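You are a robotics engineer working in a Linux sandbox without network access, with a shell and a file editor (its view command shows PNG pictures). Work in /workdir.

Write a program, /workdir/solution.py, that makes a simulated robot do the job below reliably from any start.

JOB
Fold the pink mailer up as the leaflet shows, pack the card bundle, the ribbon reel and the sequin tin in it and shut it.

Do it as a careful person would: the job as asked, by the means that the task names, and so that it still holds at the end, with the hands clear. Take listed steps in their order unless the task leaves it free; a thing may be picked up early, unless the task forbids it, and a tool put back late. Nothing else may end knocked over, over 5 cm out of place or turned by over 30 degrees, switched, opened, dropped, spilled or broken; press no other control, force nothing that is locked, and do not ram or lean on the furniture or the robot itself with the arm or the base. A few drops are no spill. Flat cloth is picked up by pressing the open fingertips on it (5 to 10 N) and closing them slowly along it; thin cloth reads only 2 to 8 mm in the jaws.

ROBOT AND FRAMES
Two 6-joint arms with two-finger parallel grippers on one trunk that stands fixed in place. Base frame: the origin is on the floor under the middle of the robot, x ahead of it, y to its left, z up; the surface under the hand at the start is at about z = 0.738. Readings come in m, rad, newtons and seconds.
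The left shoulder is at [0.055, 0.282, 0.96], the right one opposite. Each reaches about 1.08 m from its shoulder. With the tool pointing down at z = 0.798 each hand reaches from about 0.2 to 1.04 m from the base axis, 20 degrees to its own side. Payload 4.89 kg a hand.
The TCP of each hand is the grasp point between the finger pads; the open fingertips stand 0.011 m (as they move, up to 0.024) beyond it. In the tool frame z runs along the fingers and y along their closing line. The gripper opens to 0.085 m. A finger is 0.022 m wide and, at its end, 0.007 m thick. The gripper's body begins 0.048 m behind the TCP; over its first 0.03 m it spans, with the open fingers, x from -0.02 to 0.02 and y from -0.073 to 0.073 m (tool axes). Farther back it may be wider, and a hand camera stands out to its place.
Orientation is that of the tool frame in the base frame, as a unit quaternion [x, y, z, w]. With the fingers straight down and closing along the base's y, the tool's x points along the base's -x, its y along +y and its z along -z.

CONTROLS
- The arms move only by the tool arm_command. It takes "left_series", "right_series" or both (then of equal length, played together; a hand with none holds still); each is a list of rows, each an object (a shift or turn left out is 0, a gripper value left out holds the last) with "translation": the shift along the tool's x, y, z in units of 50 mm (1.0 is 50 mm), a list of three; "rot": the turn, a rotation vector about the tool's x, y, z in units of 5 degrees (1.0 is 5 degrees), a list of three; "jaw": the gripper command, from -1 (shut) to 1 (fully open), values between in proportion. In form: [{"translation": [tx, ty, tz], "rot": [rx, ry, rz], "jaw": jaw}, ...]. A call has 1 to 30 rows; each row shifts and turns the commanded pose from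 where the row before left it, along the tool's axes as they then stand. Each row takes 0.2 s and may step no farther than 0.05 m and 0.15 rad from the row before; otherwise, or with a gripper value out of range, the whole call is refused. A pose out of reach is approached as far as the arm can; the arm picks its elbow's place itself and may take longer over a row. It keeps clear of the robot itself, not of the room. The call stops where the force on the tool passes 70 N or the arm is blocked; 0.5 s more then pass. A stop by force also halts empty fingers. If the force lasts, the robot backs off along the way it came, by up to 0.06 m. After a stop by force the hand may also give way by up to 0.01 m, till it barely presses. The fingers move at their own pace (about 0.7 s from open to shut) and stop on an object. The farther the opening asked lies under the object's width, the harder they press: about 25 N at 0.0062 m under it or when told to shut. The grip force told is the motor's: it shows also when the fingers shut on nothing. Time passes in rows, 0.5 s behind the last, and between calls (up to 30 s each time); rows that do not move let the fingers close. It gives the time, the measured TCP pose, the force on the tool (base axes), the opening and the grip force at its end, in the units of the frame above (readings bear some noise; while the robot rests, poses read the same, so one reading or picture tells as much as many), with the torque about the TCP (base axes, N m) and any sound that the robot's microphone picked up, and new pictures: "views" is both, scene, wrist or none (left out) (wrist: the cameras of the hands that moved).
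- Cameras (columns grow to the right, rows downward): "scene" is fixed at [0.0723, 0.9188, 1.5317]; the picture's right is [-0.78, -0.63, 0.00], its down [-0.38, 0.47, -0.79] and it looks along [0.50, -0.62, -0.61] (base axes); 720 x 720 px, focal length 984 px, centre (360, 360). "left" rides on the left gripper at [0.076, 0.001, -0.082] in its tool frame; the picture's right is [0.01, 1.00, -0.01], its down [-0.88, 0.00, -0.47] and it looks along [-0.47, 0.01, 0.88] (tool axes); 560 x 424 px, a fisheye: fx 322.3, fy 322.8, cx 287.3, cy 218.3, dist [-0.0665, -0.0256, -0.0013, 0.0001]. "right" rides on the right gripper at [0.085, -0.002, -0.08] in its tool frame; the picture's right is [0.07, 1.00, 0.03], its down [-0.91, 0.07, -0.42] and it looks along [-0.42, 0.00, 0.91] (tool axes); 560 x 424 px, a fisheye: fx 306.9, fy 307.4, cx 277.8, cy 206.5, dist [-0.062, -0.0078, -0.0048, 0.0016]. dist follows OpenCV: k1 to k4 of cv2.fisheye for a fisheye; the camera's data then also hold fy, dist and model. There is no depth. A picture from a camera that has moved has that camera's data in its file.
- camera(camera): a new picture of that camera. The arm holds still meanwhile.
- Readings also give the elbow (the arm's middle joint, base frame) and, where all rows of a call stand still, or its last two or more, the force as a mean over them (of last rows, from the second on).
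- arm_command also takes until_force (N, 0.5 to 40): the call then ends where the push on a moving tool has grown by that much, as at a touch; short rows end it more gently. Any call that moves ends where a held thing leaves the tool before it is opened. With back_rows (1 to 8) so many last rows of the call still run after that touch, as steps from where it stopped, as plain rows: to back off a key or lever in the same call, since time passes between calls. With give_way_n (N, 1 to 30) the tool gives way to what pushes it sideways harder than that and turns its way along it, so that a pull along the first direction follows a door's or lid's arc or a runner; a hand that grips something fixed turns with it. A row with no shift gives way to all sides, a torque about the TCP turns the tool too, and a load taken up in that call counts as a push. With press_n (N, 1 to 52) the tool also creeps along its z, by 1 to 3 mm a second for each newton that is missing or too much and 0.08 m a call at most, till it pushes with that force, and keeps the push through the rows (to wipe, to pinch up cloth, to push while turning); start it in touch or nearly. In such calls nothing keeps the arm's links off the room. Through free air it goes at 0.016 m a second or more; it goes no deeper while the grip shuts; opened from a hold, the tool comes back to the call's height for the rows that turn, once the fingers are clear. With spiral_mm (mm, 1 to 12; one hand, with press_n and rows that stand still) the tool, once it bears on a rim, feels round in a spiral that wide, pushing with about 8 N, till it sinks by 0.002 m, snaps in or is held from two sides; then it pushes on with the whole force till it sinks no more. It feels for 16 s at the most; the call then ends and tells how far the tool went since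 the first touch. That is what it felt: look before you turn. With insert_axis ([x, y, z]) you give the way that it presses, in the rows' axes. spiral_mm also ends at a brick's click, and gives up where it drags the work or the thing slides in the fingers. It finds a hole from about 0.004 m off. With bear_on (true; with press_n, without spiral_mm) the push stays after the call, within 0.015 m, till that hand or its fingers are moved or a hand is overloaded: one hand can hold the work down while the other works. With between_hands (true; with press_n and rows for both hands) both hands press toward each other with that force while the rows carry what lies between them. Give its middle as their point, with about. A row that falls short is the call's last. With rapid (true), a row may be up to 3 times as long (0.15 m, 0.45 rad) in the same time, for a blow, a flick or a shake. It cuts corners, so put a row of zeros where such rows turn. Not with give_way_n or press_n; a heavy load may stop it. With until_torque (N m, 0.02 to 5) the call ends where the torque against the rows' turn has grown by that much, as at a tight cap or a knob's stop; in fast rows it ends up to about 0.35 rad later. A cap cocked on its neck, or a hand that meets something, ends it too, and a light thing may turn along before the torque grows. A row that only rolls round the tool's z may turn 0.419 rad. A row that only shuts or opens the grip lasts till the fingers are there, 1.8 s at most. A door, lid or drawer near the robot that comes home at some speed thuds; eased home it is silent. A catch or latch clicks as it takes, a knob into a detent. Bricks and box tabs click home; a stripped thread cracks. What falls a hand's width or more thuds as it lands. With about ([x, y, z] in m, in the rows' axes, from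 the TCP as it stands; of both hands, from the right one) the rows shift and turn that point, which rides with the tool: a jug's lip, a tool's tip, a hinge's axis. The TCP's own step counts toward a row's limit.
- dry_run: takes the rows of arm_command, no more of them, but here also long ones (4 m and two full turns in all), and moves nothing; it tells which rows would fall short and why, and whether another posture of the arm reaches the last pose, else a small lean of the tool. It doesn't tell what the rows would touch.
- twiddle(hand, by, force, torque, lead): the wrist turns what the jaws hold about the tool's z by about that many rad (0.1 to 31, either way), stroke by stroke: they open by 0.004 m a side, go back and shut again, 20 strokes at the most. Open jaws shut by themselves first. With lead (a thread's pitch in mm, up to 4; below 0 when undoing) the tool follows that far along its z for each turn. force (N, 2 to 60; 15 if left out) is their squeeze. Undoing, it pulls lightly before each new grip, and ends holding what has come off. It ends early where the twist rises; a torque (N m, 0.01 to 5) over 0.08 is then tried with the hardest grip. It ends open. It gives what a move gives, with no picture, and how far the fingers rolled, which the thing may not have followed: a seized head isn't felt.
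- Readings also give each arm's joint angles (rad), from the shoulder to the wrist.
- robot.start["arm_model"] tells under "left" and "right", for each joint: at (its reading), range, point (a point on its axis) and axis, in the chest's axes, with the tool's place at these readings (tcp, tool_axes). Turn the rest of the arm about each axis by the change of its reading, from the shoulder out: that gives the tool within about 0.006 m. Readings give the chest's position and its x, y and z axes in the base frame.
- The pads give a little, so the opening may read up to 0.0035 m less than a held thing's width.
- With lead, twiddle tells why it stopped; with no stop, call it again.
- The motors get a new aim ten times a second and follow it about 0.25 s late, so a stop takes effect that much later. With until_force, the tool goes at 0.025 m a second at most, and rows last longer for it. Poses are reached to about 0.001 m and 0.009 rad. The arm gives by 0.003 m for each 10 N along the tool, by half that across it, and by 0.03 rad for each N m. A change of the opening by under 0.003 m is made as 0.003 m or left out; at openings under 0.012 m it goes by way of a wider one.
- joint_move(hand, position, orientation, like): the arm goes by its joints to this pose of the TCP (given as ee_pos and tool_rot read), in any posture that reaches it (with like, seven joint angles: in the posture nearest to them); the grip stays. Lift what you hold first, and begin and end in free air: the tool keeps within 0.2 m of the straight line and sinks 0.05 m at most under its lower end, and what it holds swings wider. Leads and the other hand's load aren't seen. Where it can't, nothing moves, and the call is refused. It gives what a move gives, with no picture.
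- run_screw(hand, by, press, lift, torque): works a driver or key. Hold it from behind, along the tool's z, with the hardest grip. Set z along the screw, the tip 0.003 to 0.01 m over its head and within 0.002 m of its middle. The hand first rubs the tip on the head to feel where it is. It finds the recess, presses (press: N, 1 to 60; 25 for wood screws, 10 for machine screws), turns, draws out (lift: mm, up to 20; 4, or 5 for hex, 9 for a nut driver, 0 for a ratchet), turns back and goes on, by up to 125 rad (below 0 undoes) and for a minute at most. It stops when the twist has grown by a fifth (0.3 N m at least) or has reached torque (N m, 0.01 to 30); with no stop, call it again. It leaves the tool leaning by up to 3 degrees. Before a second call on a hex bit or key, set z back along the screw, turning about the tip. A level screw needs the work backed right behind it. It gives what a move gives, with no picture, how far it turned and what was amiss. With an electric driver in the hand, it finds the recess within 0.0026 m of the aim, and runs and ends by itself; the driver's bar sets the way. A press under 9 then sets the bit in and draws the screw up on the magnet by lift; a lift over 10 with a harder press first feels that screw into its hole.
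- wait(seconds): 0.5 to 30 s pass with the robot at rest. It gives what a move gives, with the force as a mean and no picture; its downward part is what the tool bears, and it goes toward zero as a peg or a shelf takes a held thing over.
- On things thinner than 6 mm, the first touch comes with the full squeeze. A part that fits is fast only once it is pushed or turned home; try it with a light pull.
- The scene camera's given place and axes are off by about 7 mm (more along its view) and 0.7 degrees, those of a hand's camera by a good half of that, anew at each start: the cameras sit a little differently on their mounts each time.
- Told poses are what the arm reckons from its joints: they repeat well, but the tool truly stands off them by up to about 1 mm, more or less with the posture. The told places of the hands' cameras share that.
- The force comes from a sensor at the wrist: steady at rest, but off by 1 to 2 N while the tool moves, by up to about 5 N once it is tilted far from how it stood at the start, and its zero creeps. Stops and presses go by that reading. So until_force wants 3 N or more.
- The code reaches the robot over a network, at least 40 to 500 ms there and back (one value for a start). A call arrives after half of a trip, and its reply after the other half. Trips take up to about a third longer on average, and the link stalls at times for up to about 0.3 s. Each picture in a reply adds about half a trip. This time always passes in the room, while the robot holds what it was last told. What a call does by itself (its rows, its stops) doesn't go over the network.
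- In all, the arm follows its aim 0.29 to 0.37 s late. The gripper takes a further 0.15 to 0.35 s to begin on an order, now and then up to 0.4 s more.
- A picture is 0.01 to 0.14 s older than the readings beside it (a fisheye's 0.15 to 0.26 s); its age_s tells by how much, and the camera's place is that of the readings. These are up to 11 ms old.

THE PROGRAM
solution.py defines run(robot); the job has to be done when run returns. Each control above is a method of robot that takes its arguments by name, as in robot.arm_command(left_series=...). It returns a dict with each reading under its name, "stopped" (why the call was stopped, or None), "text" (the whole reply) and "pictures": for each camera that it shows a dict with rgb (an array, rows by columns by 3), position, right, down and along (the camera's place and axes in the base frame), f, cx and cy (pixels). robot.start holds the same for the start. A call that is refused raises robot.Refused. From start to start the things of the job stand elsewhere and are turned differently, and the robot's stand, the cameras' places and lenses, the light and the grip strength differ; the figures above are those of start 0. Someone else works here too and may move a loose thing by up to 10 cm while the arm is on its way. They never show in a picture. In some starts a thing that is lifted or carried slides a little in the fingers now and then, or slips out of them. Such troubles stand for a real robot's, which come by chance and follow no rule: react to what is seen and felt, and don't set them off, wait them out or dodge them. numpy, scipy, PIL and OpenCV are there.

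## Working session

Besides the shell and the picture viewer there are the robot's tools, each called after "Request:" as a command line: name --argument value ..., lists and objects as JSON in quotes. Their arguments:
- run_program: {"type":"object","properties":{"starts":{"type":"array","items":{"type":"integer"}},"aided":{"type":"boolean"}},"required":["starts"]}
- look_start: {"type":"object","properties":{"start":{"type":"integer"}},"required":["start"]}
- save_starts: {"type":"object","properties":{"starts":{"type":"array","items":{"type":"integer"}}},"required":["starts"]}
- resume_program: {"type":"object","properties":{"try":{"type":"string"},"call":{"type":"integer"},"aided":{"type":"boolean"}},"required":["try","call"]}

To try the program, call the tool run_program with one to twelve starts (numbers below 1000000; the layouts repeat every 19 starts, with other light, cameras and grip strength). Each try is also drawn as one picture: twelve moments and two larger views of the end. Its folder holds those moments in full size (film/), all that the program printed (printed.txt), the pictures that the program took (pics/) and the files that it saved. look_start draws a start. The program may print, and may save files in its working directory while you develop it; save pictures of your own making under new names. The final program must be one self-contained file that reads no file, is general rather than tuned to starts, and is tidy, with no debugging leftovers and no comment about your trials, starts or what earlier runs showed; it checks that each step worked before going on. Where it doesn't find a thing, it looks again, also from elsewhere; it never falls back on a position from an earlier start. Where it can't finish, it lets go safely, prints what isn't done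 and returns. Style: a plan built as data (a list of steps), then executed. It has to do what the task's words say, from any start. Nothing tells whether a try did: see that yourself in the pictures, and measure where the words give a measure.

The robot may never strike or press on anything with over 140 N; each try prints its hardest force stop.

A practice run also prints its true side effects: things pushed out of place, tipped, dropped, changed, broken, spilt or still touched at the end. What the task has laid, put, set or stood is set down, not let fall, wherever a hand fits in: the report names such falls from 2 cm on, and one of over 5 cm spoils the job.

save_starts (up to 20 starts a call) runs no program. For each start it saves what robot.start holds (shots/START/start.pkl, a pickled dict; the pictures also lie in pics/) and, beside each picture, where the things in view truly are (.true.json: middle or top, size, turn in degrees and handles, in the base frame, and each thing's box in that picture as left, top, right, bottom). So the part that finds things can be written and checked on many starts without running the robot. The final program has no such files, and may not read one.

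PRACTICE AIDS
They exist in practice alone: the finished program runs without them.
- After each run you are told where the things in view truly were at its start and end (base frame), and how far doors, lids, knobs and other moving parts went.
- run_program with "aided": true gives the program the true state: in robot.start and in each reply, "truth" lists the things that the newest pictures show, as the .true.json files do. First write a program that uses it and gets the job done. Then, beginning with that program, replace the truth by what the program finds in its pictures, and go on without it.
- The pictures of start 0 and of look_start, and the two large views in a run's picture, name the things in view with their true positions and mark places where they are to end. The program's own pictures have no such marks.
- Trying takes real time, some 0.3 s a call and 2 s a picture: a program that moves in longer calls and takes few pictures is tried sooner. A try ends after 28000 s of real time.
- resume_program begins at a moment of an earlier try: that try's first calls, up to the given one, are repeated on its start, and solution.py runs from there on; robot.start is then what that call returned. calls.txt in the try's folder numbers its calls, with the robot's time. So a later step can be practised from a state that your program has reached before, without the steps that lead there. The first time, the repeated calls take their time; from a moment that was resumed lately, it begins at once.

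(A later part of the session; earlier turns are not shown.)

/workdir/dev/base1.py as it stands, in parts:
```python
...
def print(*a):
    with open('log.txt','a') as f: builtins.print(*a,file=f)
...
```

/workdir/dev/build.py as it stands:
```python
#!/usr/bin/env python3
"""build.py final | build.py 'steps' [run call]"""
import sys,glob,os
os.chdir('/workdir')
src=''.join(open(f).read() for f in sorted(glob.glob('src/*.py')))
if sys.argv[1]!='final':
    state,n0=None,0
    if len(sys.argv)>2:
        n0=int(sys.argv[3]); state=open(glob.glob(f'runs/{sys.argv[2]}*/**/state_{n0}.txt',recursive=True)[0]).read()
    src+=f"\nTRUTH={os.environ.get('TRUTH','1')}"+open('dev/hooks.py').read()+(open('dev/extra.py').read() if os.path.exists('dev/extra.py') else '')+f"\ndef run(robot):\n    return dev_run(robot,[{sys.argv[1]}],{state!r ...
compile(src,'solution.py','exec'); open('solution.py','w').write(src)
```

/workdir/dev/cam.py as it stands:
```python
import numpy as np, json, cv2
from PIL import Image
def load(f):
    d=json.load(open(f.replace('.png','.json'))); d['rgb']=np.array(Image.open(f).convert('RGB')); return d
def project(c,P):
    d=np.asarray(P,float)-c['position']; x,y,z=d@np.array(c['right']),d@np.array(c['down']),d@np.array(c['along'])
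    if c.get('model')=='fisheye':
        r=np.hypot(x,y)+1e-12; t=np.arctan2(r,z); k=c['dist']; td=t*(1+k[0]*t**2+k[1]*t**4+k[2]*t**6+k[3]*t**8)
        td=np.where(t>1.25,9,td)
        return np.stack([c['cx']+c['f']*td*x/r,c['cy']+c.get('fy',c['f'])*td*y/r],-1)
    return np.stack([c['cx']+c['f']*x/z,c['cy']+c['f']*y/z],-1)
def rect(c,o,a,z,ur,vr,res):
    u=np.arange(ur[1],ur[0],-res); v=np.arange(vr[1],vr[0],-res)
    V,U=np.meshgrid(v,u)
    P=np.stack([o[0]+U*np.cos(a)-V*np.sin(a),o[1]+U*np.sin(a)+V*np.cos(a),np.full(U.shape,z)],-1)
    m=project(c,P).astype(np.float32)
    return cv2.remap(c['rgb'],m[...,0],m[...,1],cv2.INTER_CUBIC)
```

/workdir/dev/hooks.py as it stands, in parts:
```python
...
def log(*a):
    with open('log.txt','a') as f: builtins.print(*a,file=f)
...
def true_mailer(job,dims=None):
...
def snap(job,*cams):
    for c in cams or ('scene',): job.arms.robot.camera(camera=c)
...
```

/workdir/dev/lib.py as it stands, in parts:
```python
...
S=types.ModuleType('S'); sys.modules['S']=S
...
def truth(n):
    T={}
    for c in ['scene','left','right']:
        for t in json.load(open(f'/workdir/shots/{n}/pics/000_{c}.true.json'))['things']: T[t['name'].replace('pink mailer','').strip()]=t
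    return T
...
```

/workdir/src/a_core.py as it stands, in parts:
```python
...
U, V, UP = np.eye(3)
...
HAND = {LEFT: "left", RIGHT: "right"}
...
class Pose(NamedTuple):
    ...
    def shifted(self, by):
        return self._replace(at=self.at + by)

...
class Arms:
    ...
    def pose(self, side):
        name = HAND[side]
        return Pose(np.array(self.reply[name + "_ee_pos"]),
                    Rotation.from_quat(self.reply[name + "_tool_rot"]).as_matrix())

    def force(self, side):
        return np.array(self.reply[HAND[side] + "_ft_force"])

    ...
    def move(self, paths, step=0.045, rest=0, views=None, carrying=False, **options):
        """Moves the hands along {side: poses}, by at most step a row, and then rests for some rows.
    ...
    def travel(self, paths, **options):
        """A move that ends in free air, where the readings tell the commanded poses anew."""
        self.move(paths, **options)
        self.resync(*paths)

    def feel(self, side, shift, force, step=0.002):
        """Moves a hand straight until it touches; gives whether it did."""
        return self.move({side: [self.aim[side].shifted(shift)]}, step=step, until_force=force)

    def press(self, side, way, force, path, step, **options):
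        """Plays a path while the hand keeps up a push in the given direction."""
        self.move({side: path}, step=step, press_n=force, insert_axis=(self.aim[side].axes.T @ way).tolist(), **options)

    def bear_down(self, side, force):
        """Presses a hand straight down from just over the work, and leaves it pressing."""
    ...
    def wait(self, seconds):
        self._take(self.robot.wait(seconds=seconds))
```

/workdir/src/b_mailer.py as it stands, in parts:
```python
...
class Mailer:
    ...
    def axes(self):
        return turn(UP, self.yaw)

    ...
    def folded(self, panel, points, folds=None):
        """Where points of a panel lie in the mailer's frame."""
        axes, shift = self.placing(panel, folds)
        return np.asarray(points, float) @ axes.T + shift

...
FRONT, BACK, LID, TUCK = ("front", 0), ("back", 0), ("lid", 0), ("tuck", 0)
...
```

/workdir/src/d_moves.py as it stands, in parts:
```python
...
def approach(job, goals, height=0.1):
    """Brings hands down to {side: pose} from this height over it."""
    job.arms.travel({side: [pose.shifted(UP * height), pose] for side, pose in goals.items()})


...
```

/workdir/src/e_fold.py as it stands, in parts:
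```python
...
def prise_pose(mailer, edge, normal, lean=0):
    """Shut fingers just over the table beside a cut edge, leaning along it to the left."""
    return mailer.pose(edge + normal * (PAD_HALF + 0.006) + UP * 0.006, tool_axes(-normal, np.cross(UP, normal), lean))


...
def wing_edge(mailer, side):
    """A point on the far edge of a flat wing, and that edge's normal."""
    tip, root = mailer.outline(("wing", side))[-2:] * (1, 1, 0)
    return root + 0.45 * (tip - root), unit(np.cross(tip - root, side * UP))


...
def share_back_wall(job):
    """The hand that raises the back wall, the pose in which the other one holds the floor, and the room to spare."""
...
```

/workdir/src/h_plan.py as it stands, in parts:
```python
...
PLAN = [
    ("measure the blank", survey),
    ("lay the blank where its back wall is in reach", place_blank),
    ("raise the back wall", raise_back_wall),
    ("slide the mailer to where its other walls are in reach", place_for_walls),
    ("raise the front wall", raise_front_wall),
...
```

Request:
run_program --starts '[0,6,11,14]' --aided true

```text
start 0: the program ran to its end; ended at 603 s after 208 calls; force stops 0; side effects: hm cards was dropped, not set down; card bundle was let fall 6 cm into its place; picture: runs/044_start0/film.png
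truly, at the start (base frame, m): pink mailer middle [0.604, 0.19, 0.739], turned -88.0 degrees; card bundle middle [0.778, -0.031, 0.751], turned 53.0 degrees; pink mailer inside top [0.609, 0.19, 0.741], turned -88.0 degrees; ribbon reel middle [0.815, -0.127, 0.751], turned 34.0 degrees; sequin tin middle [0.805, -0.198, 0.752], turned -122.0 degrees; pink mailer left front ear middle [0.506, 0.313, 0.739], turned to -0.0 degrees (shut 90.0, open 0.0); pink mailer left outer wall middle [0.599, 0.323, 0.739], turned to 0.0 degrees (shut 90.0, open 0.0); pink mailer front wall middle [0.509, 0.186, 0.739], turned to 0.0 degrees (shut 90.0, open 0.0); pink mailer left wall top middle [0.598, 0.358, 0.739], turned to 0.0 degrees (shut 90.0, open 0.0); pink mailer left inner wall middle [0.597, 0.392, 0.739], turned to 0.0 degrees (shut 90.0, open 0.0); pink mailer left back ear middle [0.694, 0.32, 0.739], turned to 0.0 degrees (shut 90.0, open 0.0); pink mailer back wall middle [0.7, 0.193, 0.739], turned to -0.0 degrees (shut 90.0, open 0.0); pink mailer right front ear middle [0.514, 0.06, 0.739], turned to -0.0 degrees (shut 90.0, open 0.0); pink mailer right outer wall middle [0.609, 0.056, 0.739], turned to 0.0 degrees (shut 90.0, open 0.0); mug middle [0.685, -0.416, 0.789], turned -142.0 degrees; pink mailer left lid wing middle [0.789, 0.31, 0.739], turned to 0.0 degrees (shut 90.0, open 0.0)
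truly, at the end (base frame, m): sequin tin middle [0.581, 0.216, 0.75], turned -113.0 degrees; pink mailer right wall top middle [0.613, 0.094, 0.802], turned to 93.1 degrees (shut 90.0, open 0.0); pink mailer left wall top middle [0.602, 0.291, 0.802], turned to 93.8 degrees (shut 90.0, open 0.0); pink mailer right lid wing middle [0.611, 0.104, 0.785], turned to 94.7 degrees (shut 90.0, open 0.0); pink mailer right outer wall middle [0.613, 0.09, 0.771], turned to 89.6 degrees (shut 90.0, open 0.0); pink mailer left lid wing middle [0.601, 0.28, 0.785], turned to 96.3 degrees (shut 90.0, open 0.0); pink mailer left outer wall middle [0.601, 0.294, 0.771], turned to 89.6 degrees (shut 90.0, open 0.0); pink mailer lid middle [0.608, 0.192, 0.808], turned to 83.6 degrees (shut 90.0, open 0.0); pink mailer tuck flap middle [0.546, 0.189, 0.786], turned to 95.5 degrees (shut 90.0, open 0.0); pink mailer front wall middle [0.543, 0.189, 0.77], turned to 89.7 degrees (shut 90.0, open 0.0); pink mailer back wall middle [0.671, 0.196, 0.771], turned to 91.1 degrees (shut 90.0, open 0.0); gift board middle [0.798, -0.107, 0.74], turned 12.0 degrees
truly, parts that move: pink mailer left front ear turns from 90 (shut) to 0 (open) degrees: -0 at the start, -0 to 153.7 on the way, 89.6 at the end; pink mailer left outer wall turns from 90 (shut) to 0 (open) degrees: 0 at the start, 0 to 96.5 on the way, 89.6 at the end; pink mailer front wall turns from 90 (shut) to 0 (open) degrees: 0 at the start, 0 to 131.9 on the way, 89.7 at the end; pink mailer left wall top turns from 90 (shut) to 0 (open) degrees: 0 at the start, 0 to 99.3 on the way, 93.8 at the end; pink mailer left inner wall turns from 90 (shut) to 0 (open) degrees: 0 at the start, 0 to 99.6 on the way, 85.6 at the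 end; pink mailer left back ear turns from 90 (shut) to 0 (open) degrees: 0 at the start, -0.4 to 157 on the way, 89.6 at the end; pink mailer back wall turns from 90 (shut) to 0 (open) degrees: -0 at the start, -0 to 134.4 on the way, 91.1 at the end; pink mailer right front ear turns from 90 (shut) to 0 (open) degrees: -0 at the start, -0 to 159 on the way, 89.6 at the end

start 6: the program ran to its end; ended at 77 s after 34 calls; force stops 0; side effects: hm mailer is still touched; picture: runs/044_start6/film.png
truly, at the start (base frame, m): pink mailer middle [0.759, 0.197, 0.736], turned -49.0 degrees; card bundle middle [0.807, -0.258, 0.75], turned 98.0 degrees; pink mailer inside top [0.762, 0.2, 0.737], turned -49.0 degrees; ribbon reel middle [0.798, -0.156, 0.749], turned 10.0 degrees; sequin tin middle [0.792, -0.072, 0.749], turned 93.0 degrees; pink mailer left wall top middle [0.643, 0.332, 0.736], turned to 0.0 degrees (shut 90.0, open 0.0); pink mailer left inner wall middle [0.617, 0.362, 0.736], turned to 0.0 degrees (shut 90.0, open 0.0); pink mailer left outer wall middle [0.67, 0.301, 0.736], turned to 0.0 degrees (shut 90.0, open 0.0); pink mailer left front ear middle [0.604, 0.227, 0.736], turned to -0.0 degrees (shut 90.0, open 0.0); pink mailer left back ear middle [0.753, 0.355, 0.736], turned to 0.0 degrees (shut 90.0, open 0.0); pink mailer front wall middle [0.684, 0.132, 0.736], turned to 0.0 degrees (shut 90.0, open 0.0); pink mailer back wall middle [0.835, 0.263, 0.736], turned to -0.0 degrees (shut 90.0, open 0.0); pink mailer left lid wing middle [0.833, 0.415, 0.736], turned to 0.0 degrees (shut 90.0, open 0.0); gift board middle [0.806, -0.187, 0.738], turned -169.0 degrees; pink mailer lid middle [0.909, 0.327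, 0.736], turned to -0.0 degrees (shut 90.0, open 0.0); pink mailer right front ear middle [0.765, 0.04, 0.736], turned to -0.0 degrees (shut 90.0, open 0.0)
truly, at the end (base frame, m): pink mailer middle [0.755, 0.194, 0.736], turned -48.0 degrees; card bundle middle [0.807, -0.258, 0.75], turned 98.0 degrees; pink mailer inside top [0.758, 0.197, 0.737], turned -48.0 degrees; ribbon reel middle [0.798, -0.156, 0.749], turned 10.0 degrees; sequin tin middle [0.792, -0.072, 0.749], turned 93.0 degrees; pink mailer left lid wing middle [0.824, 0.413, 0.74], turned to 1.1 degrees (shut 90.0, open 0.0); pink mailer front wall middle [0.681, 0.127, 0.736], turned to 0.1 degrees (shut 90.0, open 0.0); pink mailer right outer wall middle [0.846, 0.092, 0.736], turned to 0.1 degrees (shut 90.0, open 0.0); pink mailer right front ear middle [0.764, 0.036, 0.736], turned to 0.0 degrees (shut 90.0, open 0.0); pink mailer tuck flap middle [0.972, 0.39, 0.745], turned to 0.1 degrees (shut 90.0, open 0.0); pink mailer back wall middle [0.829, 0.261, 0.736], turned to -0.0 degrees (shut 90.0, open 0.0); pink mailer lid middle [0.902, 0.326, 0.74], turned to 3.4 degrees (shut 90.0, open 0.0); pink mailer right wall top middle [0.874, 0.062, 0.736], turned to -0.0 degrees (shut 90.0, open 0.0); pink mailer right back ear middle [0.911, 0.168, 0.736], turned to 0.0 degrees (shut 90.0, open 0.0); pink mailer left back ear middle [0.745, 0.352, 0.736], turned to 0.0 degrees (shut 90.0, open 0.0); pink mailer left front ear middle [0.599, 0.22, 0.736], turned to 0.0 degrees (shut 90.0, open 0.0)
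truly, parts that move: pink mailer left wall top turns from 90 (shut) to 0 (open) degrees: 0 at the start, 0 to 0 on the way, -0 at the end; pink mailer left inner wall turns from 90 (shut) to 0 (open) degrees: 0 at the start, 0 to 0 on the way, 0 at the end; pink mailer left outer wall turns from 90 (shut) to 0 (open) degrees: 0 at the start, 0 to 0 on the way, 0 at the end; pink mailer left front ear turns from 90 (shut) to 0 (open) degrees: -0 at the start, -0 to -0 on the way, 0 at the end; pink mailer left back ear turns from 90 (shut) to 0 (open) degrees: 0 at the start, 0 to 0 on the way, 0 at the end; pink mailer front wall turns from 90 (shut) to 0 (open) degrees: 0 at the start, 0 to 0.1 on the way, 0.1 at the end; pink mailer back wall turns from 90 (shut) to 0 (open) degrees: -0 at the start, -0 to 0.1 on the way, -0 at the end; pink mailer left lid wing turns from 90 (shut) to 0 (open) degrees: 0 at the start, 0 to 1.3 on the way, 1.1 at the end

start 11: the program ran to its end; ended at 697 s after 216 calls; force stops 0; side effects: card bundle was let fall 4 cm into its place; picture: runs/044_start11/film.png
truly, at the start (base frame, m): pink mailer middle [0.531, 0.099, 0.748], turned -157.0 degrees; card bundle middle [0.615, -0.301, 0.761], turned 137.0 degrees; pink mailer inside top [0.533, 0.095, 0.75], turned -157.0 degrees; ribbon reel middle [0.518, -0.309, 0.762], turned 140.0 degrees; sequin tin middle [0.455, -0.292, 0.761], turned -78.0 degrees; gift board middle [0.539, -0.309, 0.75], turned -85.0 degrees; pink mailer front wall middle [0.493, 0.192, 0.748], turned to 0.0 degrees (shut 90.0, open 0.0); pink mailer back wall middle [0.57, 0.006, 0.748], turned to -0.0 degrees (shut 90.0, open 0.0); pink mailer left outer wall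 middle [0.661, 0.153, 0.748], turned to 0.0 degrees (shut 90.0, open 0.0); pink mailer left front ear middle [0.613, 0.241, 0.748], turned to -0.0 degrees (shut 90.0, open 0.0); pink mailer left back ear middle [0.689, 0.058, 0.748], turned to 0.0 degrees (shut 90.0, open 0.0); pink mailer left wall top middle [0.697, 0.168, 0.748], turned to 0.0 degrees (shut 90.0, open 0.0); pink mailer right outer wall middle [0.402, 0.045, 0.748], turned to -0.0 degrees (shut 90.0, open 0.0); pink mailer right front ear middle [0.373, 0.14, 0.748], turned to -0.0 degrees (shut 90.0, open 0.0); pink mailer tuck flap middle [0.644, -0.172, 0.748], turned to -0.0 degrees (shut 90.0, open 0.0); pink mailer right back ear middle [0.449, -0.042, 0.748], turned to 0.0 degrees (shut 90.0, open 0.0)
truly, at the end (base frame, m): pink mailer middle [0.543, 0.178, 0.748], turned -97.0 degrees; pink mailer right wall top middle [0.531, 0.077, 0.819], turned to 92.2 degrees (shut 90.0, open 0.0); pink mailer left wall top middle [0.555, 0.279, 0.819], turned to 93.7 degrees (shut 90.0, open 0.0); pink mailer right lid wing middle [0.53, 0.089, 0.799], turned to 96.1 degrees (shut 90.0, open 0.0); pink mailer right outer wall middle [0.531, 0.074, 0.784], turned to 89.6 degrees (shut 90.0, open 0.0); pink mailer left lid wing middle [0.552, 0.268, 0.799], turned to 97.6 degrees (shut 90.0, open 0.0); pink mailer left outer wall middle [0.556, 0.282, 0.784], turned to 89.6 degrees (shut 90.0, open 0.0); pink mailer lid middle [0.544, 0.178, 0.825], turned to 83.8 degrees (shut 90.0, open 0.0); pink mailer tuck flap middle [0.482, 0.186, 0.799], turned to 95.3 degrees (shut 90.0, open 0.0); pink mailer front wall middle [0.478, 0.186, 0.784], turned to 89.3 degrees (shut 90.0, open 0.0); pink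 mailer back wall middle [0.607, 0.171, 0.784], turned to 91.1 degrees (shut 90.0, open 0.0); gift board middle [0.539, -0.309, 0.75], turned -85.0 degrees
truly, parts that move: pink mailer front wall turns from 90 (shut) to 0 (open) degrees: 0 at the start, 0 to 124.9 on the way, 89.3 at the end; pink mailer back wall turns from 90 (shut) to 0 (open) degrees: -0 at the start, -0 to 136 on the way, 91.1 at the end; pink mailer left outer wall turns from 90 (shut) to 0 (open) degrees: 0 at the start, 0 to 95.3 on the way, 89.6 at the end; pink mailer left front ear turns from 90 (shut) to 0 (open) degrees: -0 at the start, -0 to 150.5 on the way, 89.6 at the end; pink mailer left back ear turns from 90 (shut) to 0 (open) degrees: 0 at the start, -2.2 to 154 on the way, 89.6 at the end; pink mailer left wall top turns from 90 (shut) to 0 (open) degrees: 0 at the start, 0 to 99.2 on the way, 93.7 at the end; pink mailer right outer wall turns from 90 (shut) to 0 (open) degrees: -0 at the start, -0 to 95.7 on the way, 89.6 at the end; pink mailer right front ear turns from 90 (shut) to 0 (open) degrees: -0 at the start, -0 to 156.9 on the way, 89.6 at the end

start 14: the program ran to its end; ended at 95 s after 37 calls; force stops 0; side effects: hm mailer is still touched; picture: runs/044_start14/film.png
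truly, at the start (base frame, m): pink mailer middle [0.395, 0.271, 0.75], turned -69.0 degrees; card bundle middle [0.564, -0.06, 0.763], turned -156.0 degrees; pink mailer inside top [0.399, 0.273, 0.751], turned -69.0 degrees; ribbon reel middle [0.655, -0.066, 0.763], turned 161.0 degrees; sequin tin middle [0.733, -0.036, 0.763], turned 161.0 degrees; pink mailer left lid wing middle [0.535, 0.441, 0.75], turned to 0.0 degrees (shut 90.0, open 0.0); pink mailer lid middle [0.574, 0.34, 0.75], turned to -0.0 degrees (shut 90.0, open 0.0); pink mailer left back ear middle [0.442, 0.416, 0.75], turned to 0.0 degrees (shut 90.0, open 0.0); pink mailer tuck flap middle [0.659, 0.373, 0.75], turned to -0.0 degrees (shut 90.0, open 0.0); pink mailer back wall middle [0.486, 0.306, 0.75], turned to -0.0 degrees (shut 90.0, open 0.0); pink mailer right lid wing middle [0.613, 0.239, 0.75], turned to 0.0 degrees (shut 90.0, open 0.0); pink mailer left outer wall middle [0.349, 0.391, 0.75], turned to 0.0 degrees (shut 90.0, open 0.0); pink mailer left wall top middle [0.336, 0.426, 0.75], turned to 0.0 degrees (shut 90.0, open 0.0); gift board middle [0.64, -0.045, 0.751], turned 107.0 degrees; pink mailer left inner wall middle [0.323, 0.46, 0.75], turned to 0.0 degrees (shut 90.0, open 0.0); pink mailer right back ear middle [0.527, 0.195, 0.75], turned to 0.0 degrees (shut 90.0, open 0.0)
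truly, at the end (base frame, m): pink mailer middle [0.391, 0.326, 0.75], turned -86.0 degrees; pink mailer inside top [0.395, 0.326, 0.751], turned -86.0 degrees; sequin tin middle [0.733, -0.036, 0.763], turned 161.0 degrees; pink mailer right lid wing middle [0.59, 0.233, 0.75], turned to 0.2 degrees (shut 90.0, open 0.0); pink mailer front wall middle [0.295, 0.318, 0.75], turned to 0.0 degrees (shut 90.0, open 0.0); pink mailer left outer wall middle [0.381, 0.454, 0.75], turned to 0.0 degrees (shut 90.0, open 0.0); pink mailer left front ear middle [0.287, 0.437, 0.75], turned to 0.0 degrees (shut 90.0, open 0.0); pink mailer tuck flap middle [0.673, 0.348, 0.75], turned to 0.3 degrees (shut 90.0, open 0.0); pink mailer back wall middle [0.487, 0.333, 0.75], turned to 0.0 degrees (shut 90.0, open 0.0); pink mailer lid middle [0.582, 0.341, 0.75], turned to -0.0 degrees (shut 90.0, open 0.0); pink mailer left wall top middle [0.378, 0.491, 0.75], turned to 0.1 degrees (shut 90.0, open 0.0); pink mailer left back ear middle [0.477, 0.452, 0.75], turned to 0.0 degrees (shut 90.0, open 0.0); pink mailer right outer wall middle [0.401, 0.198, 0.75], turned to 0.0 degrees (shut 90.0, open 0.0); pink mailer right back ear middle [0.495, 0.215, 0.75], turned to 0.0 degrees (shut 90.0, open 0.0); pink mailer right front ear middle [0.305, 0.2, 0.75], turned to 0.0 degrees (shut 90.0, open 0.0); pink mailer left inner wall middle [0.375, 0.527, 0.75], turned to -0.0 degrees (shut 90.0, open 0.0)
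truly, parts that move: pink mailer left lid wing turns from 90 (shut) to 0 (open) degrees: 0 at the start, 0 to 0 on the way, 0 at the end; pink mailer lid turns from 90 (shut) to 0 (open) degrees: -0 at the start, -0 to 0.6 on the way, -0 at the end; pink mailer left back ear turns from 90 (shut) to 0 (open) degrees: 0 at the start, 0 to 0 on the way, 0 at the end; pink mailer tuck flap turns from 90 (shut) to 0 (open) degrees: -0 at the start, -0.5 to 1.1 on the way, 0.3 at the end; pink mailer back wall turns from 90 (shut) to 0 (open) degrees: -0 at the start, -0 to 0.1 on the way, 0 at the end; pink mailer right lid wing turns from 90 (shut) to 0 (open) degrees: 0 at the start, 0 to 0.7 on the way, 0.2 at the end; pink mailer left outer wall turns from 90 (shut) to 0 (open) degrees: 0 at the start, 0 to 0 on the way, 0 at the end; pink mailer left wall top turns from 90 (shut) to 0 (open) degrees: 0 at the start, 0 to 0.1 on the way, 0.1 at the end
```

```bash
cd /workdir && dev/l 0 | sed -n '/raise_back/,/place_for_w/p;/pack card/,$p' | cut -c1-200; dev/l 6 | tail -34 | cut -c1-160
```

```text
== raise_back_wall t=12 call=4 |box(0,0,1) y-0 t0 
5 approach:2 r e(-1,-2,-1); 
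6 raise_back_w:5 r F(-7,-5,32) e(0,-0,-2); 
7 raise_back_w:5 r F(-0,0,32) e(2,2,0); 
8 approach:2 l e(-0,-1,2); [r F(-1,-0,32)] 
9 prise_up:8 l F(1,-1,2) e(-0,1,5);  touch
10 prise_up:11 l F(10,5,0) e(-6,-2,2); 
11 prise_up:12 l e(-9,-4,0); 
12 prise_up:14 l e(-9,-4,-1); 
13 prise_up:17 l; 
14 prise_up:18 l; 
15 prise_up:11 l F(11,4,0) e(-6,-2,2); 
16 prise_up:12 l e(-10,-4,-1); 
17 prise_up:14 l e(-11,-4,-0); 
18 prise_up:17 l; 
19 prise_up:18 l; 
20 prise_up:11 l F(13,6,-0) e(-7,-2,2); 
21 prise_up:12 l e(-11,-4,-1); 
22 prise_up:14 l e(-12,-4,-0); 
23 prise_up:17 l; lid=3
24 prise_up:18 l; 
25 prise_up:11 l F(12,5,0) e(-8,-2,2); [r F(-3,-2,33)] 
26 prise_up:12 l F(2,-0,-0) e(-11,-4,-1); B=43 lid=19 Lw=6
27 prise_up:14 l e(-11,-5,-0); B=11 Lw=1
28 raise_back_w:10 l F(3,1,0) o84.7; 
29 raise_back_w:11 l F(5,1,-1) o85.3; B=61 lid=16 Lw=10 |box(-0,-2,1) y-1 t0
30 pinch:2 l F(6,0,4) e(1,-0,2) o3.1; B=87 lid=4 Lw=1
31 raise_back_w:14 r e(0,1,-15) o85.3; B=79 lid=11 |box(-11,-2,1) y-1 t0
32 raise_back_w:15 l F(1,2,5) e(1,0,2) o3.1; B=134 lid=4 |box(-1,-3,1) y-1 t0
33 raise_back_w:16 l F(1,2,6) e(1,-0,2) o3.1; r o85.3; 
34 raise_back_w:17 l F(5,-0,7) e(2,0,2) o3.1; B=78 lid=0 Lfe=2 Lo=2 Lw=3 |box(-1,-3,4) y-2 t2
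35 raise_back_w:18 l F(3,1,0) e(1,1,3) o60.5; B=75 lid=4 Lw=-0 |box(-0,-5,1) y1 t0
36 withdraw:3 l o85.3; r o85.3; 
== place_for_walls t=100 call=36 B=75 lid=4 Lfe=1 |box(0,0,1) y0 t0 
== pack card bundle t=388 call=138 F=90 B=89 Lfe=90 Lbe=90 Lo=90 Lt=95 Li=85 Rfe=90 Rbe=90 Ro=90 Rt=93 Ri=86 |box(0,0,1) y0 t0 
139 pack:3 r e(1,2,0) o72.1; 
140 pack:3 r e(0,2,0) o72.1; 
141 pack:6 r o72.1; 
142 pack:7 r e(-0,0,24) o72.1;  touch
143 pack:10 r o72.1; 
144 pack:12 r o52.4; 
145 pack:17 r o52.4; 
146 pack:18 r F(-2,1,-2) e(-28,20,71) o52.4;  touch
147 pack:19 r F(-2,1,-1) o61.5; 
148 pack:20 r o61.2; 
149 withdraw:3 l o85.3; r o85.3; 
== pack ribbon reel t=420 call=149 F=90 B=89 Lfe=90 Lbe=90 Lo=90 Lt=95 Li=85 Rfe=90 Rbe=90 Ro=90 Rt=93 Ri=86 |box(0,0,1) y0 t0 card[-21, -30, 11]t0
150 pack:3 r o66.3; 
151 pack:6 r o66.3; 
152 pack:7 r e(0,-1,25) o66.3;  touch
153 pack:10 r o66.3; 
154 pack:12 r o45.9; 
155 pack:17 r e(-2,-0,-0) o45.9; 
156 pack:18 r e(-9,-4,15) o45.9;  touch
157 pack:19 r o54.7; 
158 pack:20 r e(-2,0,-1) o54.7; 
159 withdraw:3 l o85.3; r o85.3; 
== pack sequin tin t=453 call=159 F=90 B=89 Lfe=90 Lbe=90 Lo=90 Lt=94 Li=86 Rfe=90 Rbe=90 Ro=90 Rt=93 Ri=86 |box(0,0,1) y0 t0 card[-19, -29, 11]t0 ribb[26, 46, 11]t0
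160 pack:3 r o64.3; 
161 pack:6 r o64.3; 
162 pack:7 r e(0,-0,19) o64.3;  touch
163 pack:10 r o64.3; 
164 pack:12 r o43.9; 
165 pack:17 r o43.9; 
166 pack:18 r e(-1,-8,28) o43.9;  touch
167 pack:19 r o52.7; 
168 pack:20 r o53.0; 
169 withdraw:3 l o85.3; r o85.3; 
== fold_wing 1 t=484 call=169 F=90 B=89 Lfe=90 Lbe=90 Lo=90 Lt=94 Li=86 Rfe=90 Rbe=90 Ro=90 Rt=93 Ri=86 |box(0,0,1) y0 t0 card[-19, -33, 11]t0 ribb[26, 46, 11]t0 sequ[-24, 25, 12]t0
170 approach:2 l; r o50.0; 
171 pinch:2 r o2.7; 
172 fold_wing:6 l; Lw=163 |box(2,-1,1) y0 t0
173 fold_wing:7 l; r F(1,-2,1) o2.7; 
174 fold_wing:8 l; Lw=96
175 fold_wing:9 r o40.1; 
176 withdraw:3 l o84.7; r o85.3; 
== fold_wing -1 t=507 call=176 F=90 B=90 Lfe=90 Lbe=90 Lo=90 Lt=94 Li=86 Lw=96 Rfe=90 Rbe=90 Ro=90 Rt=93 Ri=86 |box(0,0,1) y-0 t0 card[-19, -33, 11]t0 ribb[25, 46, 11]t0 sequ[-25, 25, 12]t0
177 approach:2 l o50.0; r; 
178 pinch:2 l o2.7; 
179 fold_wing:6 r F(-3,-1,-1); Rw=161 |box(2,-0,1) y-0 t0
180 fold_wing:7 l o3.1; r F(-3,-1,-1); 
181 fold_wing:8 r; lid=1 Rw=95
182 fold_wing:9 l o40.1; 
183 withdraw:3 l F(2,-1,1) o85.3; r o85.3; 
== fold_tuck t=531 call=183 F=90 B=90 lid=1 Lfe=90 Lbe=90 Lo=90 Lt=94 Li=86 Lw=96 Rfe=90 Rbe=90 Ro=90 Rt=93 Ri=86 Rw=95 |box(0,0,1) y-0 t0 card[-19, -33, 11]t0 ribb[24, 46, 11]t0 sequ[-25, 25, 12]t0
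184 approach:2 l o50.3; 
185 hold_rim:5 l F(-5,-1,25) e(1,0,-9) o50.7; 
186 hold_rim:5 l e(3,1,-0) o50.3;  LEFT-TOOL
187 hold_rim:5 l F(1,-1,30) e(3,1,-1) o52.0; 
188 approach:2 [l F(2,0,30)] r o50.3; 
189 pinch:2 r o2.7; 
190 fold_tuck:6 r F(-2,1,3) o3.1; tuck=87
191 fold_tuck:7 l F(2,0,30) o52.4; r F(-3,-0,3) o3.1; 
192 fold_tuck:8 r F(-2,0,4) o2.7; tuck=49
193 fold_tuck:9 r F(-2,0,-0) o44.9; 
194 withdraw:3 l e(10,-45,-177) o48.3; r e(32,112,-68) o44.9;  LEFT-TOOL
195 withdraw:3 l o85.3; r o84.7; 
== shut_lid t=565 call=195 F=90 B=89 lid=1 tuck=48 Lfe=90 Lbe=90 Lo=90 Lt=94 Li=86 Lw=96 Rfe=90 Rbe=90 Ro=90 Rt=93 Ri=86 Rw=95 |box(0,0,1) y-0 t0 card[-20, -33, 11]t0 ribb[25, 46, 11]t0 sequ[-26, 25, 
196 approach:2 r o50.0; 
197 hold_rim:5 r F(-5,-1,24) e(1,0,-9) o52.0; 
198 hold_rim:5 r F(-3,1,31) o52.4; 
199 approach:2 l o46.2; 
200 shut_lid:23 l F(-2,1,4) e(-0,0,2) o47.3; lid=12 tuck=95
201 shut_lid:24 l F(-3,-1,2) o46.9; lid=56 tuck=97
202 shut_lid:25 l F(-5,-1,2) e(-2,0,0) o47.3; lid=75 tuck=109
203 shut_lid:26 l o48.3; lid=72 tuck=101
204 shut_lid:27 l F(-0,-0,3) o61.9; lid=84 tuck=95
205 shut_lid:28 l F(-0,-0,4) e(2,1,20) o62.6; B=91 touch
206 shut_lid:29 l F(-0,-0,5) o62.6; r F(-3,0,30) o52.4; 
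207 shut_lid:30 l e(-0,0,-2) o61.9; 
208 withdraw:3 l e(4,1,-2) o84.7; r e(-1,4,-13) o84.7; 
== end t=602 real=808 call=208 F=90 B=91 lid=84 tuck=96 Lfe=90 Lbe=90 Lo=90 Lt=94 Li=86 Lw=96 Rfe=90 Rbe=90 Ro=90 Rt=93 Ri=86 Rw=95 |box(0,0,1) y-0 t0 card[-19, -33, 11]t0 ribb[25, 46, 11]t0 sequ[-25,
== place_blank t=14 call=4 |box(0,0,1) y0 t0 
== raise_back_wall t=14 call=4 |box(0,0,1) y0 t0 
5 approach:2 r F(2,0,1); 
6 raise_back_w:5 r F(-8,1,30) e(-0,-0,-3); 
7 raise_back_w:5 r F(5,0,32) e(4,-0,0); 
8 raise_back_w:5 r F(-1,2,33); 
9 raise_back_w:5 r F(5,0,32); 
10 approach:2 l F(-2,1,0) e(-2,0,-1); [r F(5,0,32)] 
11 prise_up:8 l F(-1,0,2) e(-0,0,5);  touch
12 prise_up:11 l F(10,5,1) e(-7,-2,1); [r F(-1,-2,32) d(-1,0,0)] |box(-2,1,1) y0 t0
13 prise_up:12 l e(-11,-4,-0); 
14 prise_up:14 l e(-11,-5,0); 
15 prise_up:17 l; 
16 prise_up:18 l; 
17 prise_up:11 l F(12,7,1) e(-9,-1,1); [r F(-4,-2,32)] |box(-4,0,1) y1 t0
18 prise_up:12 l e(-13,-4,-0); 
19 prise_up:14 l e(-13,-4,-0); 
20 prise_up:17 l; 
21 prise_up:18 l; 
22 prise_up:11 l F(13,6,0) e(-10,-1,1); [r F(-7,-2,33)] |box(-5,0,1) y1 t0
23 prise_up:12 l e(-15,-5,0); 
24 prise_up:14 l e(-15,-4,0); 
25 prise_up:17 l; 
26 prise_up:18 l; 
27 prise_up:11 l F(13,7,0) e(-11,-2,0); 
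28 prise_up:12 l e(-16,-5,-0); 
29 prise_up:14 l e(-15,-5,-0); 
30 prise_up:17 l; lid=3
31 prise_up:18 l; 
FAILED Failed('the card kept slipping off the fingertips')
32 snap:1  taken
33 snap:1  taken
34 snap:1  taken
== end t=76 real=112 call=34 lid=3 Lw=1 |box(-5,0,1) y1 t0 
```

```bash
cd /workdir && for s in 0 11; do dev/l $s | sed -n '/raise_front/,/fold_ears/p' | cut -c1-130; done; dev/l 11 | sed -n '/place_blank/,/raise_front/p' | cut -c1-130;  dev/l 14 | grep -E "prise_up:(8|11|12)|slide"; grep -h -A1 "prise" runs/02[0-4]*/*/log.txt runs/02[0-4]*/log.txt 2>/dev/null | cut -c1-130| head -24
```

```text
== raise_front_wall t=100 call=36 B=75 lid=4 Lfe=1 |box(0,0,1) y0 t0 
37 approach:2 l F(2,-0,0); B=73
38 raise_front_:9 l F(-9,-0,41) e(1,0,-6); 
39 raise_front_:9 l F(1,-1,46) e(4,0,0); 
40 approach:2 [l F(2,-0,46)] r e(-0,-2,-0); 
41 prise_up:8 r F(-1,-1,2) e(1,0,3);  touch
42 prise_up:11 r F(-14,-3,3) e(6,-0,0); 
43 prise_up:12 r e(11,0,-0); F=6
44 prise_up:14 r e(10,0,0); 
45 prise_up:17 r; 
46 prise_up:18 r; 
47 prise_up:11 r F(-15,-4,5) e(7,1,-0); 
48 prise_up:12 r F(-5,1,-2) e(10,1,-2); F=55
49 prise_up:14 r e(12,-0,-1); F=24
50 raise_front_:13 r; 
51 raise_front_:15 r F(-5,0,1); F=132 Lo=-0
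52 raise_front_:16 l F(2,-0,46); r F(-4,0,1); 
53 raise_front_:17 r; F=77
54 withdraw:3 l e(2,-5,-15) o85.3; r o84.7; |box(-2,7,1) y0 t0
== fold_ears 1 t=155 call=54 F=77 B=71 lid=4 |box(0,0,1) y-0 t0 
== raise_front_wall t=136 call=41 B=70 Lfe=1 Lbe=-1 Lw=1 Rbe=-1 |box(0,0,1) y-0 t0 
42 approach:2 l; 
43 raise_front_:9 l F(-9,-3,43) e(0,0,-6); 
44 raise_front_:9 l F(-0,-1,46) e(4,1,0); 
45 approach:2 [l F(-1,-1,46)] r; 
46 prise_up:8 r e(-0,0,4);  touch
47 prise_up:11 r F(-15,-0,5) e(9,-1,-0); 
48 prise_up:12 r F(-7,-1,5) e(12,-0,1); F=53
49 prise_up:14 r e(15,0,-1); F=23
50 raise_front_:13 r; 
51 raise_front_:15 [l F(9,-1,43)] r F(-17,-5,9) e(-6,-0,4); F=125
52 raise_front_:16 l F(9,-1,45); r F(-16,-4,9) e(-6,-0,4); 
53 raise_front_:17 [l F(8,-1,46)] r F(1,-0,-2); 
54 withdraw:3 l e(1,-4,-15) o85.3; r e(0,-0,-2) o84.8; F=73 |box(-2,6,1) y-0 t0
== fold_ears 1 t=185 call=54 F=73 B=69 Lbe=-1 Lw=1 Rbe=-1 |box(0,0,1) y-0 t0 
== place_blank t=14 call=4 |box(0,0,1) y0 t0 card[401, -77, 14]t0
5 approach:2 l; r; 
6 slide:5 l e(0,-0,10);  touch
7 slide:5 r e(-0,-0,11);  touch
8 slide:7 l F(2,3,5); r F(-2,-3,8) e(-1,-2,2); |box(-19,14,1) y44 t0
9 withdraw:3 l o84.8; r o84.8; |box(5,3,1) y-17 t0
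== raise_back_wall t=34 call=9 |box(0,0,1) y0 t0 
10 approach:2 r; 
11 raise_back_w:5 r F(-4,-7,32) e(1,-1,-2); 
12 raise_back_w:5 r F(1,-0,32) e(1,2,0); 
13 approach:2 l; [r F(1,0,32)] 
14 prise_up:8 l F(1,0,2) e(-1,0,5);  touch
15 prise_up:11 l F(9,3,-0) e(-8,-3,1); 
16 prise_up:12 l e(-11,-5,-0); [r F(-1,-2,32)] 
17 prise_up:14 l e(-11,-4,-0); 
18 prise_up:17 l; 
19 prise_up:18 l; 
20 prise_up:11 l F(10,5,-0) e(-10,-2,1); [r F(-4,-4,32)] |box(-2,-1,1) y0 t0
21 prise_up:12 l e(-14,-4,0); B=5
22 prise_up:14 l e(-14,-4,-0); 
23 prise_up:17 l; 
24 prise_up:18 l; 
25 prise_up:11 l F(12,6,1) e(-11,-3,1); 
26 prise_up:12 l F(3,0,1) e(-14,-5,-0); B=48 lid=11 Lw=7
27 prise_up:14 l e(-14,-5,-1); B=12 Lw=1
28 raise_back_w:10 l o85.3; 
29 raise_back_w:11 l F(2,0,-1) o85.3; B=65 lid=9 Lw=11
30 pinch:2 l F(3,0,2) o3.2; B=88 lid=3 Lw=1
31 raise_back_w:14 r e(1,3,-13) o85.3; B=84 lid=6 Lw=-1 |box(-3,-5,1) y2 t0
32 raise_back_w:15 l F(-1,0,8) o3.2; B=136 lid=2 Lw=1 |box(-1,-4,1) y-1 t0
33 raise_back_w:16 l F(0,0,6) o3.2; r o85.3; Lbe=-2
34 raise_back_w:17 l F(2,-1,6) o2.7; B=78 lid=-0 |box(-1,-3,3) y-2 t1
35 raise_back_w:18 l o60.0; B=76 |box(-0,-2,1) y-1 t0
36 withdraw:3 l o84.8; r e(-0,2,-1) o85.3; 
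== place_for_walls t=117 call=36 B=76 Lfe=1 Lbe=-1 Lw=1 Rbe=-1 |box(0,0,1) y0 t0 
37 approach:2 l; r; 
38 slide:5 l e(0,-0,11);  touch
39 slide:5 r e(0,-0,11);  touch
40 slide:7 l F(2,1,3); r F(-3,-1,5) e(-0,0,2); B=71 |box(-16,51,1) y16 t0
41 withdraw:3 l o85.3; r o85.3; |box(5,-7,1) y-7 t0
== raise_front_wall t=136 call=41 B=70 Lfe=1 Lbe=-1 Lw=1 Rbe=-1 |box(0,0,1) y-0 t0 
6 slide:5 l F(-0,0,2) e(1,0,11);  touch
7 slide:5 r e(-0,0,12);  touch
8 slide:7 l F(-4,2,7); r F(1,-2,5) e(1,-0,2); |box(21,51,1) y-16 t0
14 prise_up:8 r e(1,-1,5);  touch
15 prise_up:11 [l F(-4,1,33) d(-1,-0,-0)] r F(9,-5,-0) e(-10,3,1); |box(-2,0,1) y-0 t0
16 prise_up:12 r e(-16,6,-0); 
20 prise_up:11 r F(9,-5,-0) e(-12,2,0); 
21 prise_up:12 r e(-16,6,-0); 
25 prise_up:11 r F(12,-5,-1) e(-12,3,2); 
26 prise_up:12 r e(-17,6,0); 
30 prise_up:11 [l F(-7,1,31) d(-1,0,0)] r F(12,-9,-0) e(-14,3,1); |box(-5,0,1) y-1 t0
31 prise_up:12 r e(-21,6,-0); 
63 prise_up:9 r e(-0,1,5);  touch
64 prise_up:11 r F(-1,-8,0); 
65 prise_up:13 r e(0,19,-1); 
66 prise_up:15 r e(1,19,-0); 
67 prise_up:18 r; 
68 prise_up:9 r e(-0,-1,5);  touch
69 prise_up:11 r F(-2,-8,0) e(-0,3,-0); 
70 prise_up:13 r e(0,24,-1); 
71 prise_up:15 r e(-0,25,-1); 
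72 prise_up:18 r; 
73 prise_up:9 r e(-1,-1,5);  touch
74 prise_up:11 r F(-1,-8,0) e(0,3,-0); 
75 prise_up:13 r e(1,25,-1); 
76 prise_up:15 r e(1,26,-1); 
77 prise_up:18 r; 
FAILED Failed('the card kept slipping off the fingertips')
```

```bash
cd /workdir
cat > dev/extra.py <<'E'

def trial(job):
    arms,mailer=job.arms,job.mailer; spy=arms.robot; spy.verbose=False
    side,hold,_=share_back_wall(job); edge,normal=wing_edge(mailer,side); outward=mailer.axes@normal
    approach(job,{-side:hold}); arms.bear_down(-side,45); snap(job,'scene')
    def st(foot):
        F=arms.force(side); T=spy.T; d=(arms.pose(side).at-foot.at)*1000
        return f"N{F@outward:.1f} Fz{F[2]:.1f} in{-d@outward:.1f} z{d[2]:.1f} B{T['back wall']['now']:.1f} l{T['lid']['now']:.1f} w{T[HAND[side]+' lid wing']['now']:.1f}"
    for lean,dz,sq,rows in ((12,.0003,11,8),(12,.0003,11,2),(12,-.0015,11,8),(12,-.0015,11,2),(0,.0003,11,8),(0,-.0015,11,2),(0,-.0015,15,8),(12,-.0015,15,2)):
        true_mailer(job); approach(job,{side:prise_pose(mailer,edge,normal,side*lean)},.04)
        arms.feel(side,-UP*.01,3); foot=arms.aim[side]
        arms.press(side,-outward,sq,[foot.shifted(UP*dz)],.003,rest=9); o=f"{lean,dz,sq,rows} "+st(foot)
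        arc=[mailer.folded(LID,edge,{BACK:a,LID:a*.7}) for a in np.linspace(0,9,rows+1)]
        arms.move({side:[foot.shifted(mailer.axes@(p-arc[0])) for p in arc[1:]]}); o+=' | '+st(foot)
        arms.wait(2); o+=' | '+st(foot); log(o)
        arms.travel({side:[arms.aim[side].shifted(outward*.02)]})
E
python3 dev/build.py '(trial,)' 044_start14 9
```

```text
(no output)
```

Request:
resume_program --try "044_start14" --call 9 --aided true

```text
start 14: the program ran to its end; ended at 135 s after 49 calls; force stops 1, the hardest at 70 N; side effects: hm mailer is still touched; picture: runs/045_start14/film.png
truly, at the start (base frame, m): pink mailer middle [0.395, 0.271, 0.75], turned -69.0 degrees; card bundle middle [0.564, -0.06, 0.763], turned -156.0 degrees; pink mailer inside top [0.399, 0.273, 0.751], turned -69.0 degrees; ribbon reel middle [0.655, -0.066, 0.763], turned 161.0 degrees; sequin tin middle [0.733, -0.036, 0.763], turned 161.0 degrees; pink mailer left lid wing middle [0.535, 0.441, 0.75], turned to 0.0 degrees (shut 90.0, open 0.0); pink mailer lid middle [0.574, 0.34, 0.75], turned to -0.0 degrees (shut 90.0, open 0.0); pink mailer left back ear middle [0.442, 0.416, 0.75], turned to 0.0 degrees (shut 90.0, open 0.0); pink mailer tuck flap middle [0.659, 0.373, 0.75], turned to -0.0 degrees (shut 90.0, open 0.0); pink mailer back wall middle [0.486, 0.306, 0.75], turned to -0.0 degrees (shut 90.0, open 0.0); pink mailer right lid wing middle [0.613, 0.239, 0.75], turned to 0.0 degrees (shut 90.0, open 0.0); pink mailer left outer wall middle [0.349, 0.391, 0.75], turned to 0.0 degrees (shut 90.0, open 0.0); pink mailer left wall top middle [0.336, 0.426, 0.75], turned to 0.0 degrees (shut 90.0, open 0.0); gift board middle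 [0.64, -0.045, 0.751], turned 107.0 degrees; pink mailer left inner wall middle [0.323, 0.46, 0.75], turned to 0.0 degrees (shut 90.0, open 0.0); pink mailer right back ear middle [0.527, 0.195, 0.75], turned to 0.0 degrees (shut 90.0, open 0.0)
truly, at the end (base frame, m): pink mailer middle [0.394, 0.326, 0.75], turned -86.0 degrees; card bundle middle [0.564, -0.06, 0.763], turned -156.0 degrees; pink mailer inside top [0.398, 0.326, 0.751], turned -86.0 degrees; ribbon reel middle [0.655, -0.066, 0.763], turned 161.0 degrees; sequin tin middle [0.733, -0.036, 0.763], turned 161.0 degrees; pink mailer right lid wing middle [0.593, 0.232, 0.75], turned to 0.7 degrees (shut 90.0, open 0.0); pink mailer front wall middle [0.298, 0.318, 0.75], turned to 0.0 degrees (shut 90.0, open 0.0); pink mailer left outer wall middle [0.384, 0.454, 0.75], turned to 0.0 degrees (shut 90.0, open 0.0); pink mailer left front ear middle [0.29, 0.437, 0.75], turned to 0.0 degrees (shut 90.0, open 0.0); pink mailer back wall middle [0.49, 0.333, 0.75], turned to 0.4 degrees (shut 90.0, open 0.0); pink mailer tuck flap middle [0.676, 0.347, 0.75], turned to 0.2 degrees (shut 90.0, open 0.0); pink mailer left wall top middle [0.381, 0.491, 0.75], turned to 0.1 degrees (shut 90.0, open 0.0); pink mailer lid middle [0.585, 0.34, 0.75], turned to -0.6 degrees (shut 90.0, open 0.0); pink mailer left back ear middle [0.48, 0.451, 0.75], turned to -0.0 degrees (shut 90.0, open 0.0); pink mailer right back ear middle [0.498, 0.215, 0.75], turned to -0.0 degrees (shut 90.0, open 0.0); pink mailer right outer wall middle [0.404, 0.198, 0.75], turned to 0.0 degrees (shut 90.0, open 0.0)
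truly, parts that move: pink mailer left lid wing turns from 90 (shut) to 0 (open) degrees: 0 at the start, 0 to 0 on the way, 0 at the end; pink mailer lid turns from 90 (shut) to 0 (open) degrees: -0 at the start, -0.7 to 10.5 on the way, -0.6 at the end; pink mailer left back ear turns from 90 (shut) to 0 (open) degrees: 0 at the start, 0 to 0 on the way, -0 at the end; pink mailer tuck flap turns from 90 (shut) to 0 (open) degrees: -0 at the start, -0 to 0.4 on the way, 0.2 at the end; pink mailer back wall turns from 90 (shut) to 0 (open) degrees: -0 at the start, -0 to 7.5 on the way, 0.4 at the end; pink mailer right lid wing turns from 90 (shut) to 0 (open) degrees: 0 at the start, 0 to 7.2 on the way, 0.7 at the end; pink mailer left outer wall turns from 90 (shut) to 0 (open) degrees: 0 at the start, 0 to 0 on the way, 0 at the end; pink mailer left wall top turns from 90 (shut) to 0 (open) degrees: 0 at the start, 0 to 0.1 on the way, 0.1 at the end
```

```bash
cd /workdir && dev/l
```

```text
/workdir/runs/045_start14
== trial t=33 call=9 |box(0,0,1) y-0 t0 
13 snap:1  taken
(12, 0.0003, 11, 8) N12.3 Fz-0.8 in9.2 z0.5 B-0.0 l0.1 w0.1 | N-0.4 Fz-0.5 in17.7 z38.3 B0.3 l-0.4 w0.4 | N-0.5 Fz-0.6 in17.8 z38.3 B0.3 l-0.4 w0.4
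(12, 0.0003, 11, 2) N12.6 Fz0.0 in9.0 z0.7 B0.1 l-0.1 w0.6 | N-1.5 Fz-0.5 in19.5 z38.5 B-0.0 l0.1 w0.6 | N-1.2 Fz-0.2 in18.5 z38.9 B-0.0 l0.1 w0.6
(12, -0.0015, 11, 8) N12.0 Fz1.5 in7.4 z-0.2 B0.0 l0.1 w0.4 | N7.8 Fz-0.3 in12.5 z39.5 B7.5 l8.3 w5.2 | N7.9 Fz0.0 in12.5 z39.6 B7.5 l8.3 w5.2
(12, -0.0015, 11, 2) N10.4 Fz1.7 in8.1 z0.4 B0.3 l-0.4 w0.5 | N7.6 Fz0.8 in13.1 z38.9 B7.2 l8.1 w5.7 | N7.5 Fz0.8 in13.2 z39.1 B7.3 l8.2 w5.7
(0, 0.0003, 11, 8) N9.7 Fz0.0 in8.0 z1.0 B0.0 l-0.0 w0.8 | N8.2 Fz-0.1 in12.8 z39.3 B7.1 l8.2 w6.0 | N8.1 Fz-0.3 in13.0 z39.6 B7.2 l8.2 w6.0
(0, -0.0015, 11, 2) N10.8 Fz2.1 in8.6 z0.1 B0.5 l-0.6 w0.6 | N8.8 Fz0.3 in13.2 z38.9 B7.2 l8.1 w6.1 | N8.1 Fz0.4 in13.3 z39.1 B7.2 l8.1 w6.1
(0, -0.0015, 15, 8) N16.1 Fz1.2 in9.7 z0.2 B0.3 l-0.4 w0.7 | N13.0 Fz1.5 in15.2 z39.8 B6.1 l10.4 w7.2 | N13.0 Fz1.5 in15.3 z40.0 B6.1 l10.5 w7.2
55 trial:14 r e(-24,9,-2);  stops so far: 1, the hardest at 70 N stopped in row 1 (left hand): the force on the tool passed its limit at 70 N (the readings are from after the stop); the commanded
FAILED Failed('stopped in row 1 (left hand): the force on the tool passed its limit at 70 N (the readings are from after the stop); the commanded pose is now the measured one')
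56 snap:1  taken
57 snap:1  taken
58 snap:1  taken
== end t=133 real=160 call=58 |box(-1,1,1) y-1 t0 
```

```bash
cd /workdir; python3 - <<'E'
import sys; sys.path.insert(0,'dev')
from lib import *
for n in range(19):
    m=true_mailer(n); T={**truth(n+19),**truth(n)}; b,r,t=(np.array(T[k]['size'])*1e3 for k in (S.BUNDLE,S.REEL,S.TIN))
    print(f"{n}: L{m.length*1e3:.0f} W{m.width*1e3:.0f} H{m.height*1e3:.0f} b{b[0]:.0f}x{b[1]:.0f} r{r[0]:.0f} t{t[0]:.0f} gap{m.width*1e3-r[0]-t[0]:.0f}",T.get('inside',{}).get('size'),end='\n' if n%2 else '   ')
E
grep -o '"goal[^}]*}' shots/0/pics/000_scene.true.json | head -3; python3 -c "
import json;d=json.load(open('/workdir/shots/0/pics/000_scene.true.json'));print([t for t in d['things'] if 'inside' in t['name'] or 'tin' in t['name']],[k for k in d])"
```

```text
0: L203 W128 H63 b81x52 r46 t44 gap38 [0.159, 0.101]   1: L187 W126 H63 b79x51 r47 t46 gap33 [0.142, 0.099]
2: L193 W123 H75 b82x53 r53 t47 gap23 [0.148, 0.096]   3: L184 W125 H66 b87x56 r47 t49 gap29 [0.139, 0.098]
4: L182 W120 H64 b88x57 r47 t47 gap26 [0.138, 0.093]   5: L200 W120 H74 b85x55 r53 t45 gap22 [0.156, 0.094]
6: L198 W124 H76 b91x59 r49 t46 gap29 [0.153, 0.098]   7: L210 W123 H69 b86x56 r48 t43 gap32 [0.165, 0.097]
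8: L194 W116 H73 b81x53 r53 t44 gap19 [0.15, 0.089]   9: L206 W116 H71 b78x51 r53 t48 gap15 [0.162, 0.089]
10: L202 W113 H64 b80x52 r52 t48 gap13 [0.157, 0.087]   11: L209 W129 H72 b88x57 r47 t46 gap36 [0.165, 0.102]
12: L210 W119 H68 b88x57 r52 t49 gap18 [0.166, 0.093]   13: L197 W118 H73 b91x59 r50 t45 gap23 [0.153, 0.092]
14: L188 W125 H69 b85x55 r52 t44 gap29 [0.144, 0.098]   15: L202 W124 H71 b83x53 r52 t48 gap24 [0.158, 0.097]
16: L190 W117 H69 b82x53 r48 t45 gap24 [0.146, 0.09]   17: L211 W128 H71 b84x54 r51 t45 gap32 [0.167, 0.101]
18: L185 W120 H72 b88x57 r53 t43 gap24 [0.141, 0.094]   [{'name': 'pink mailer inside', 'top': [0.609, 0.19, 0.741], 'size': [0.159, 0.101], 'yaw': -88.0}, {'name': 'sequin tin', 'centre': [0.805, -0.198, 0.752], 'size': [0.044, 0.044, 0.018], 'yaw': -122.0, 'tilt': 0, 'foot_top_z': [0.743, 0.761], 'box': [437, 236, 460, 260]}] ['time_s', 'things']
```

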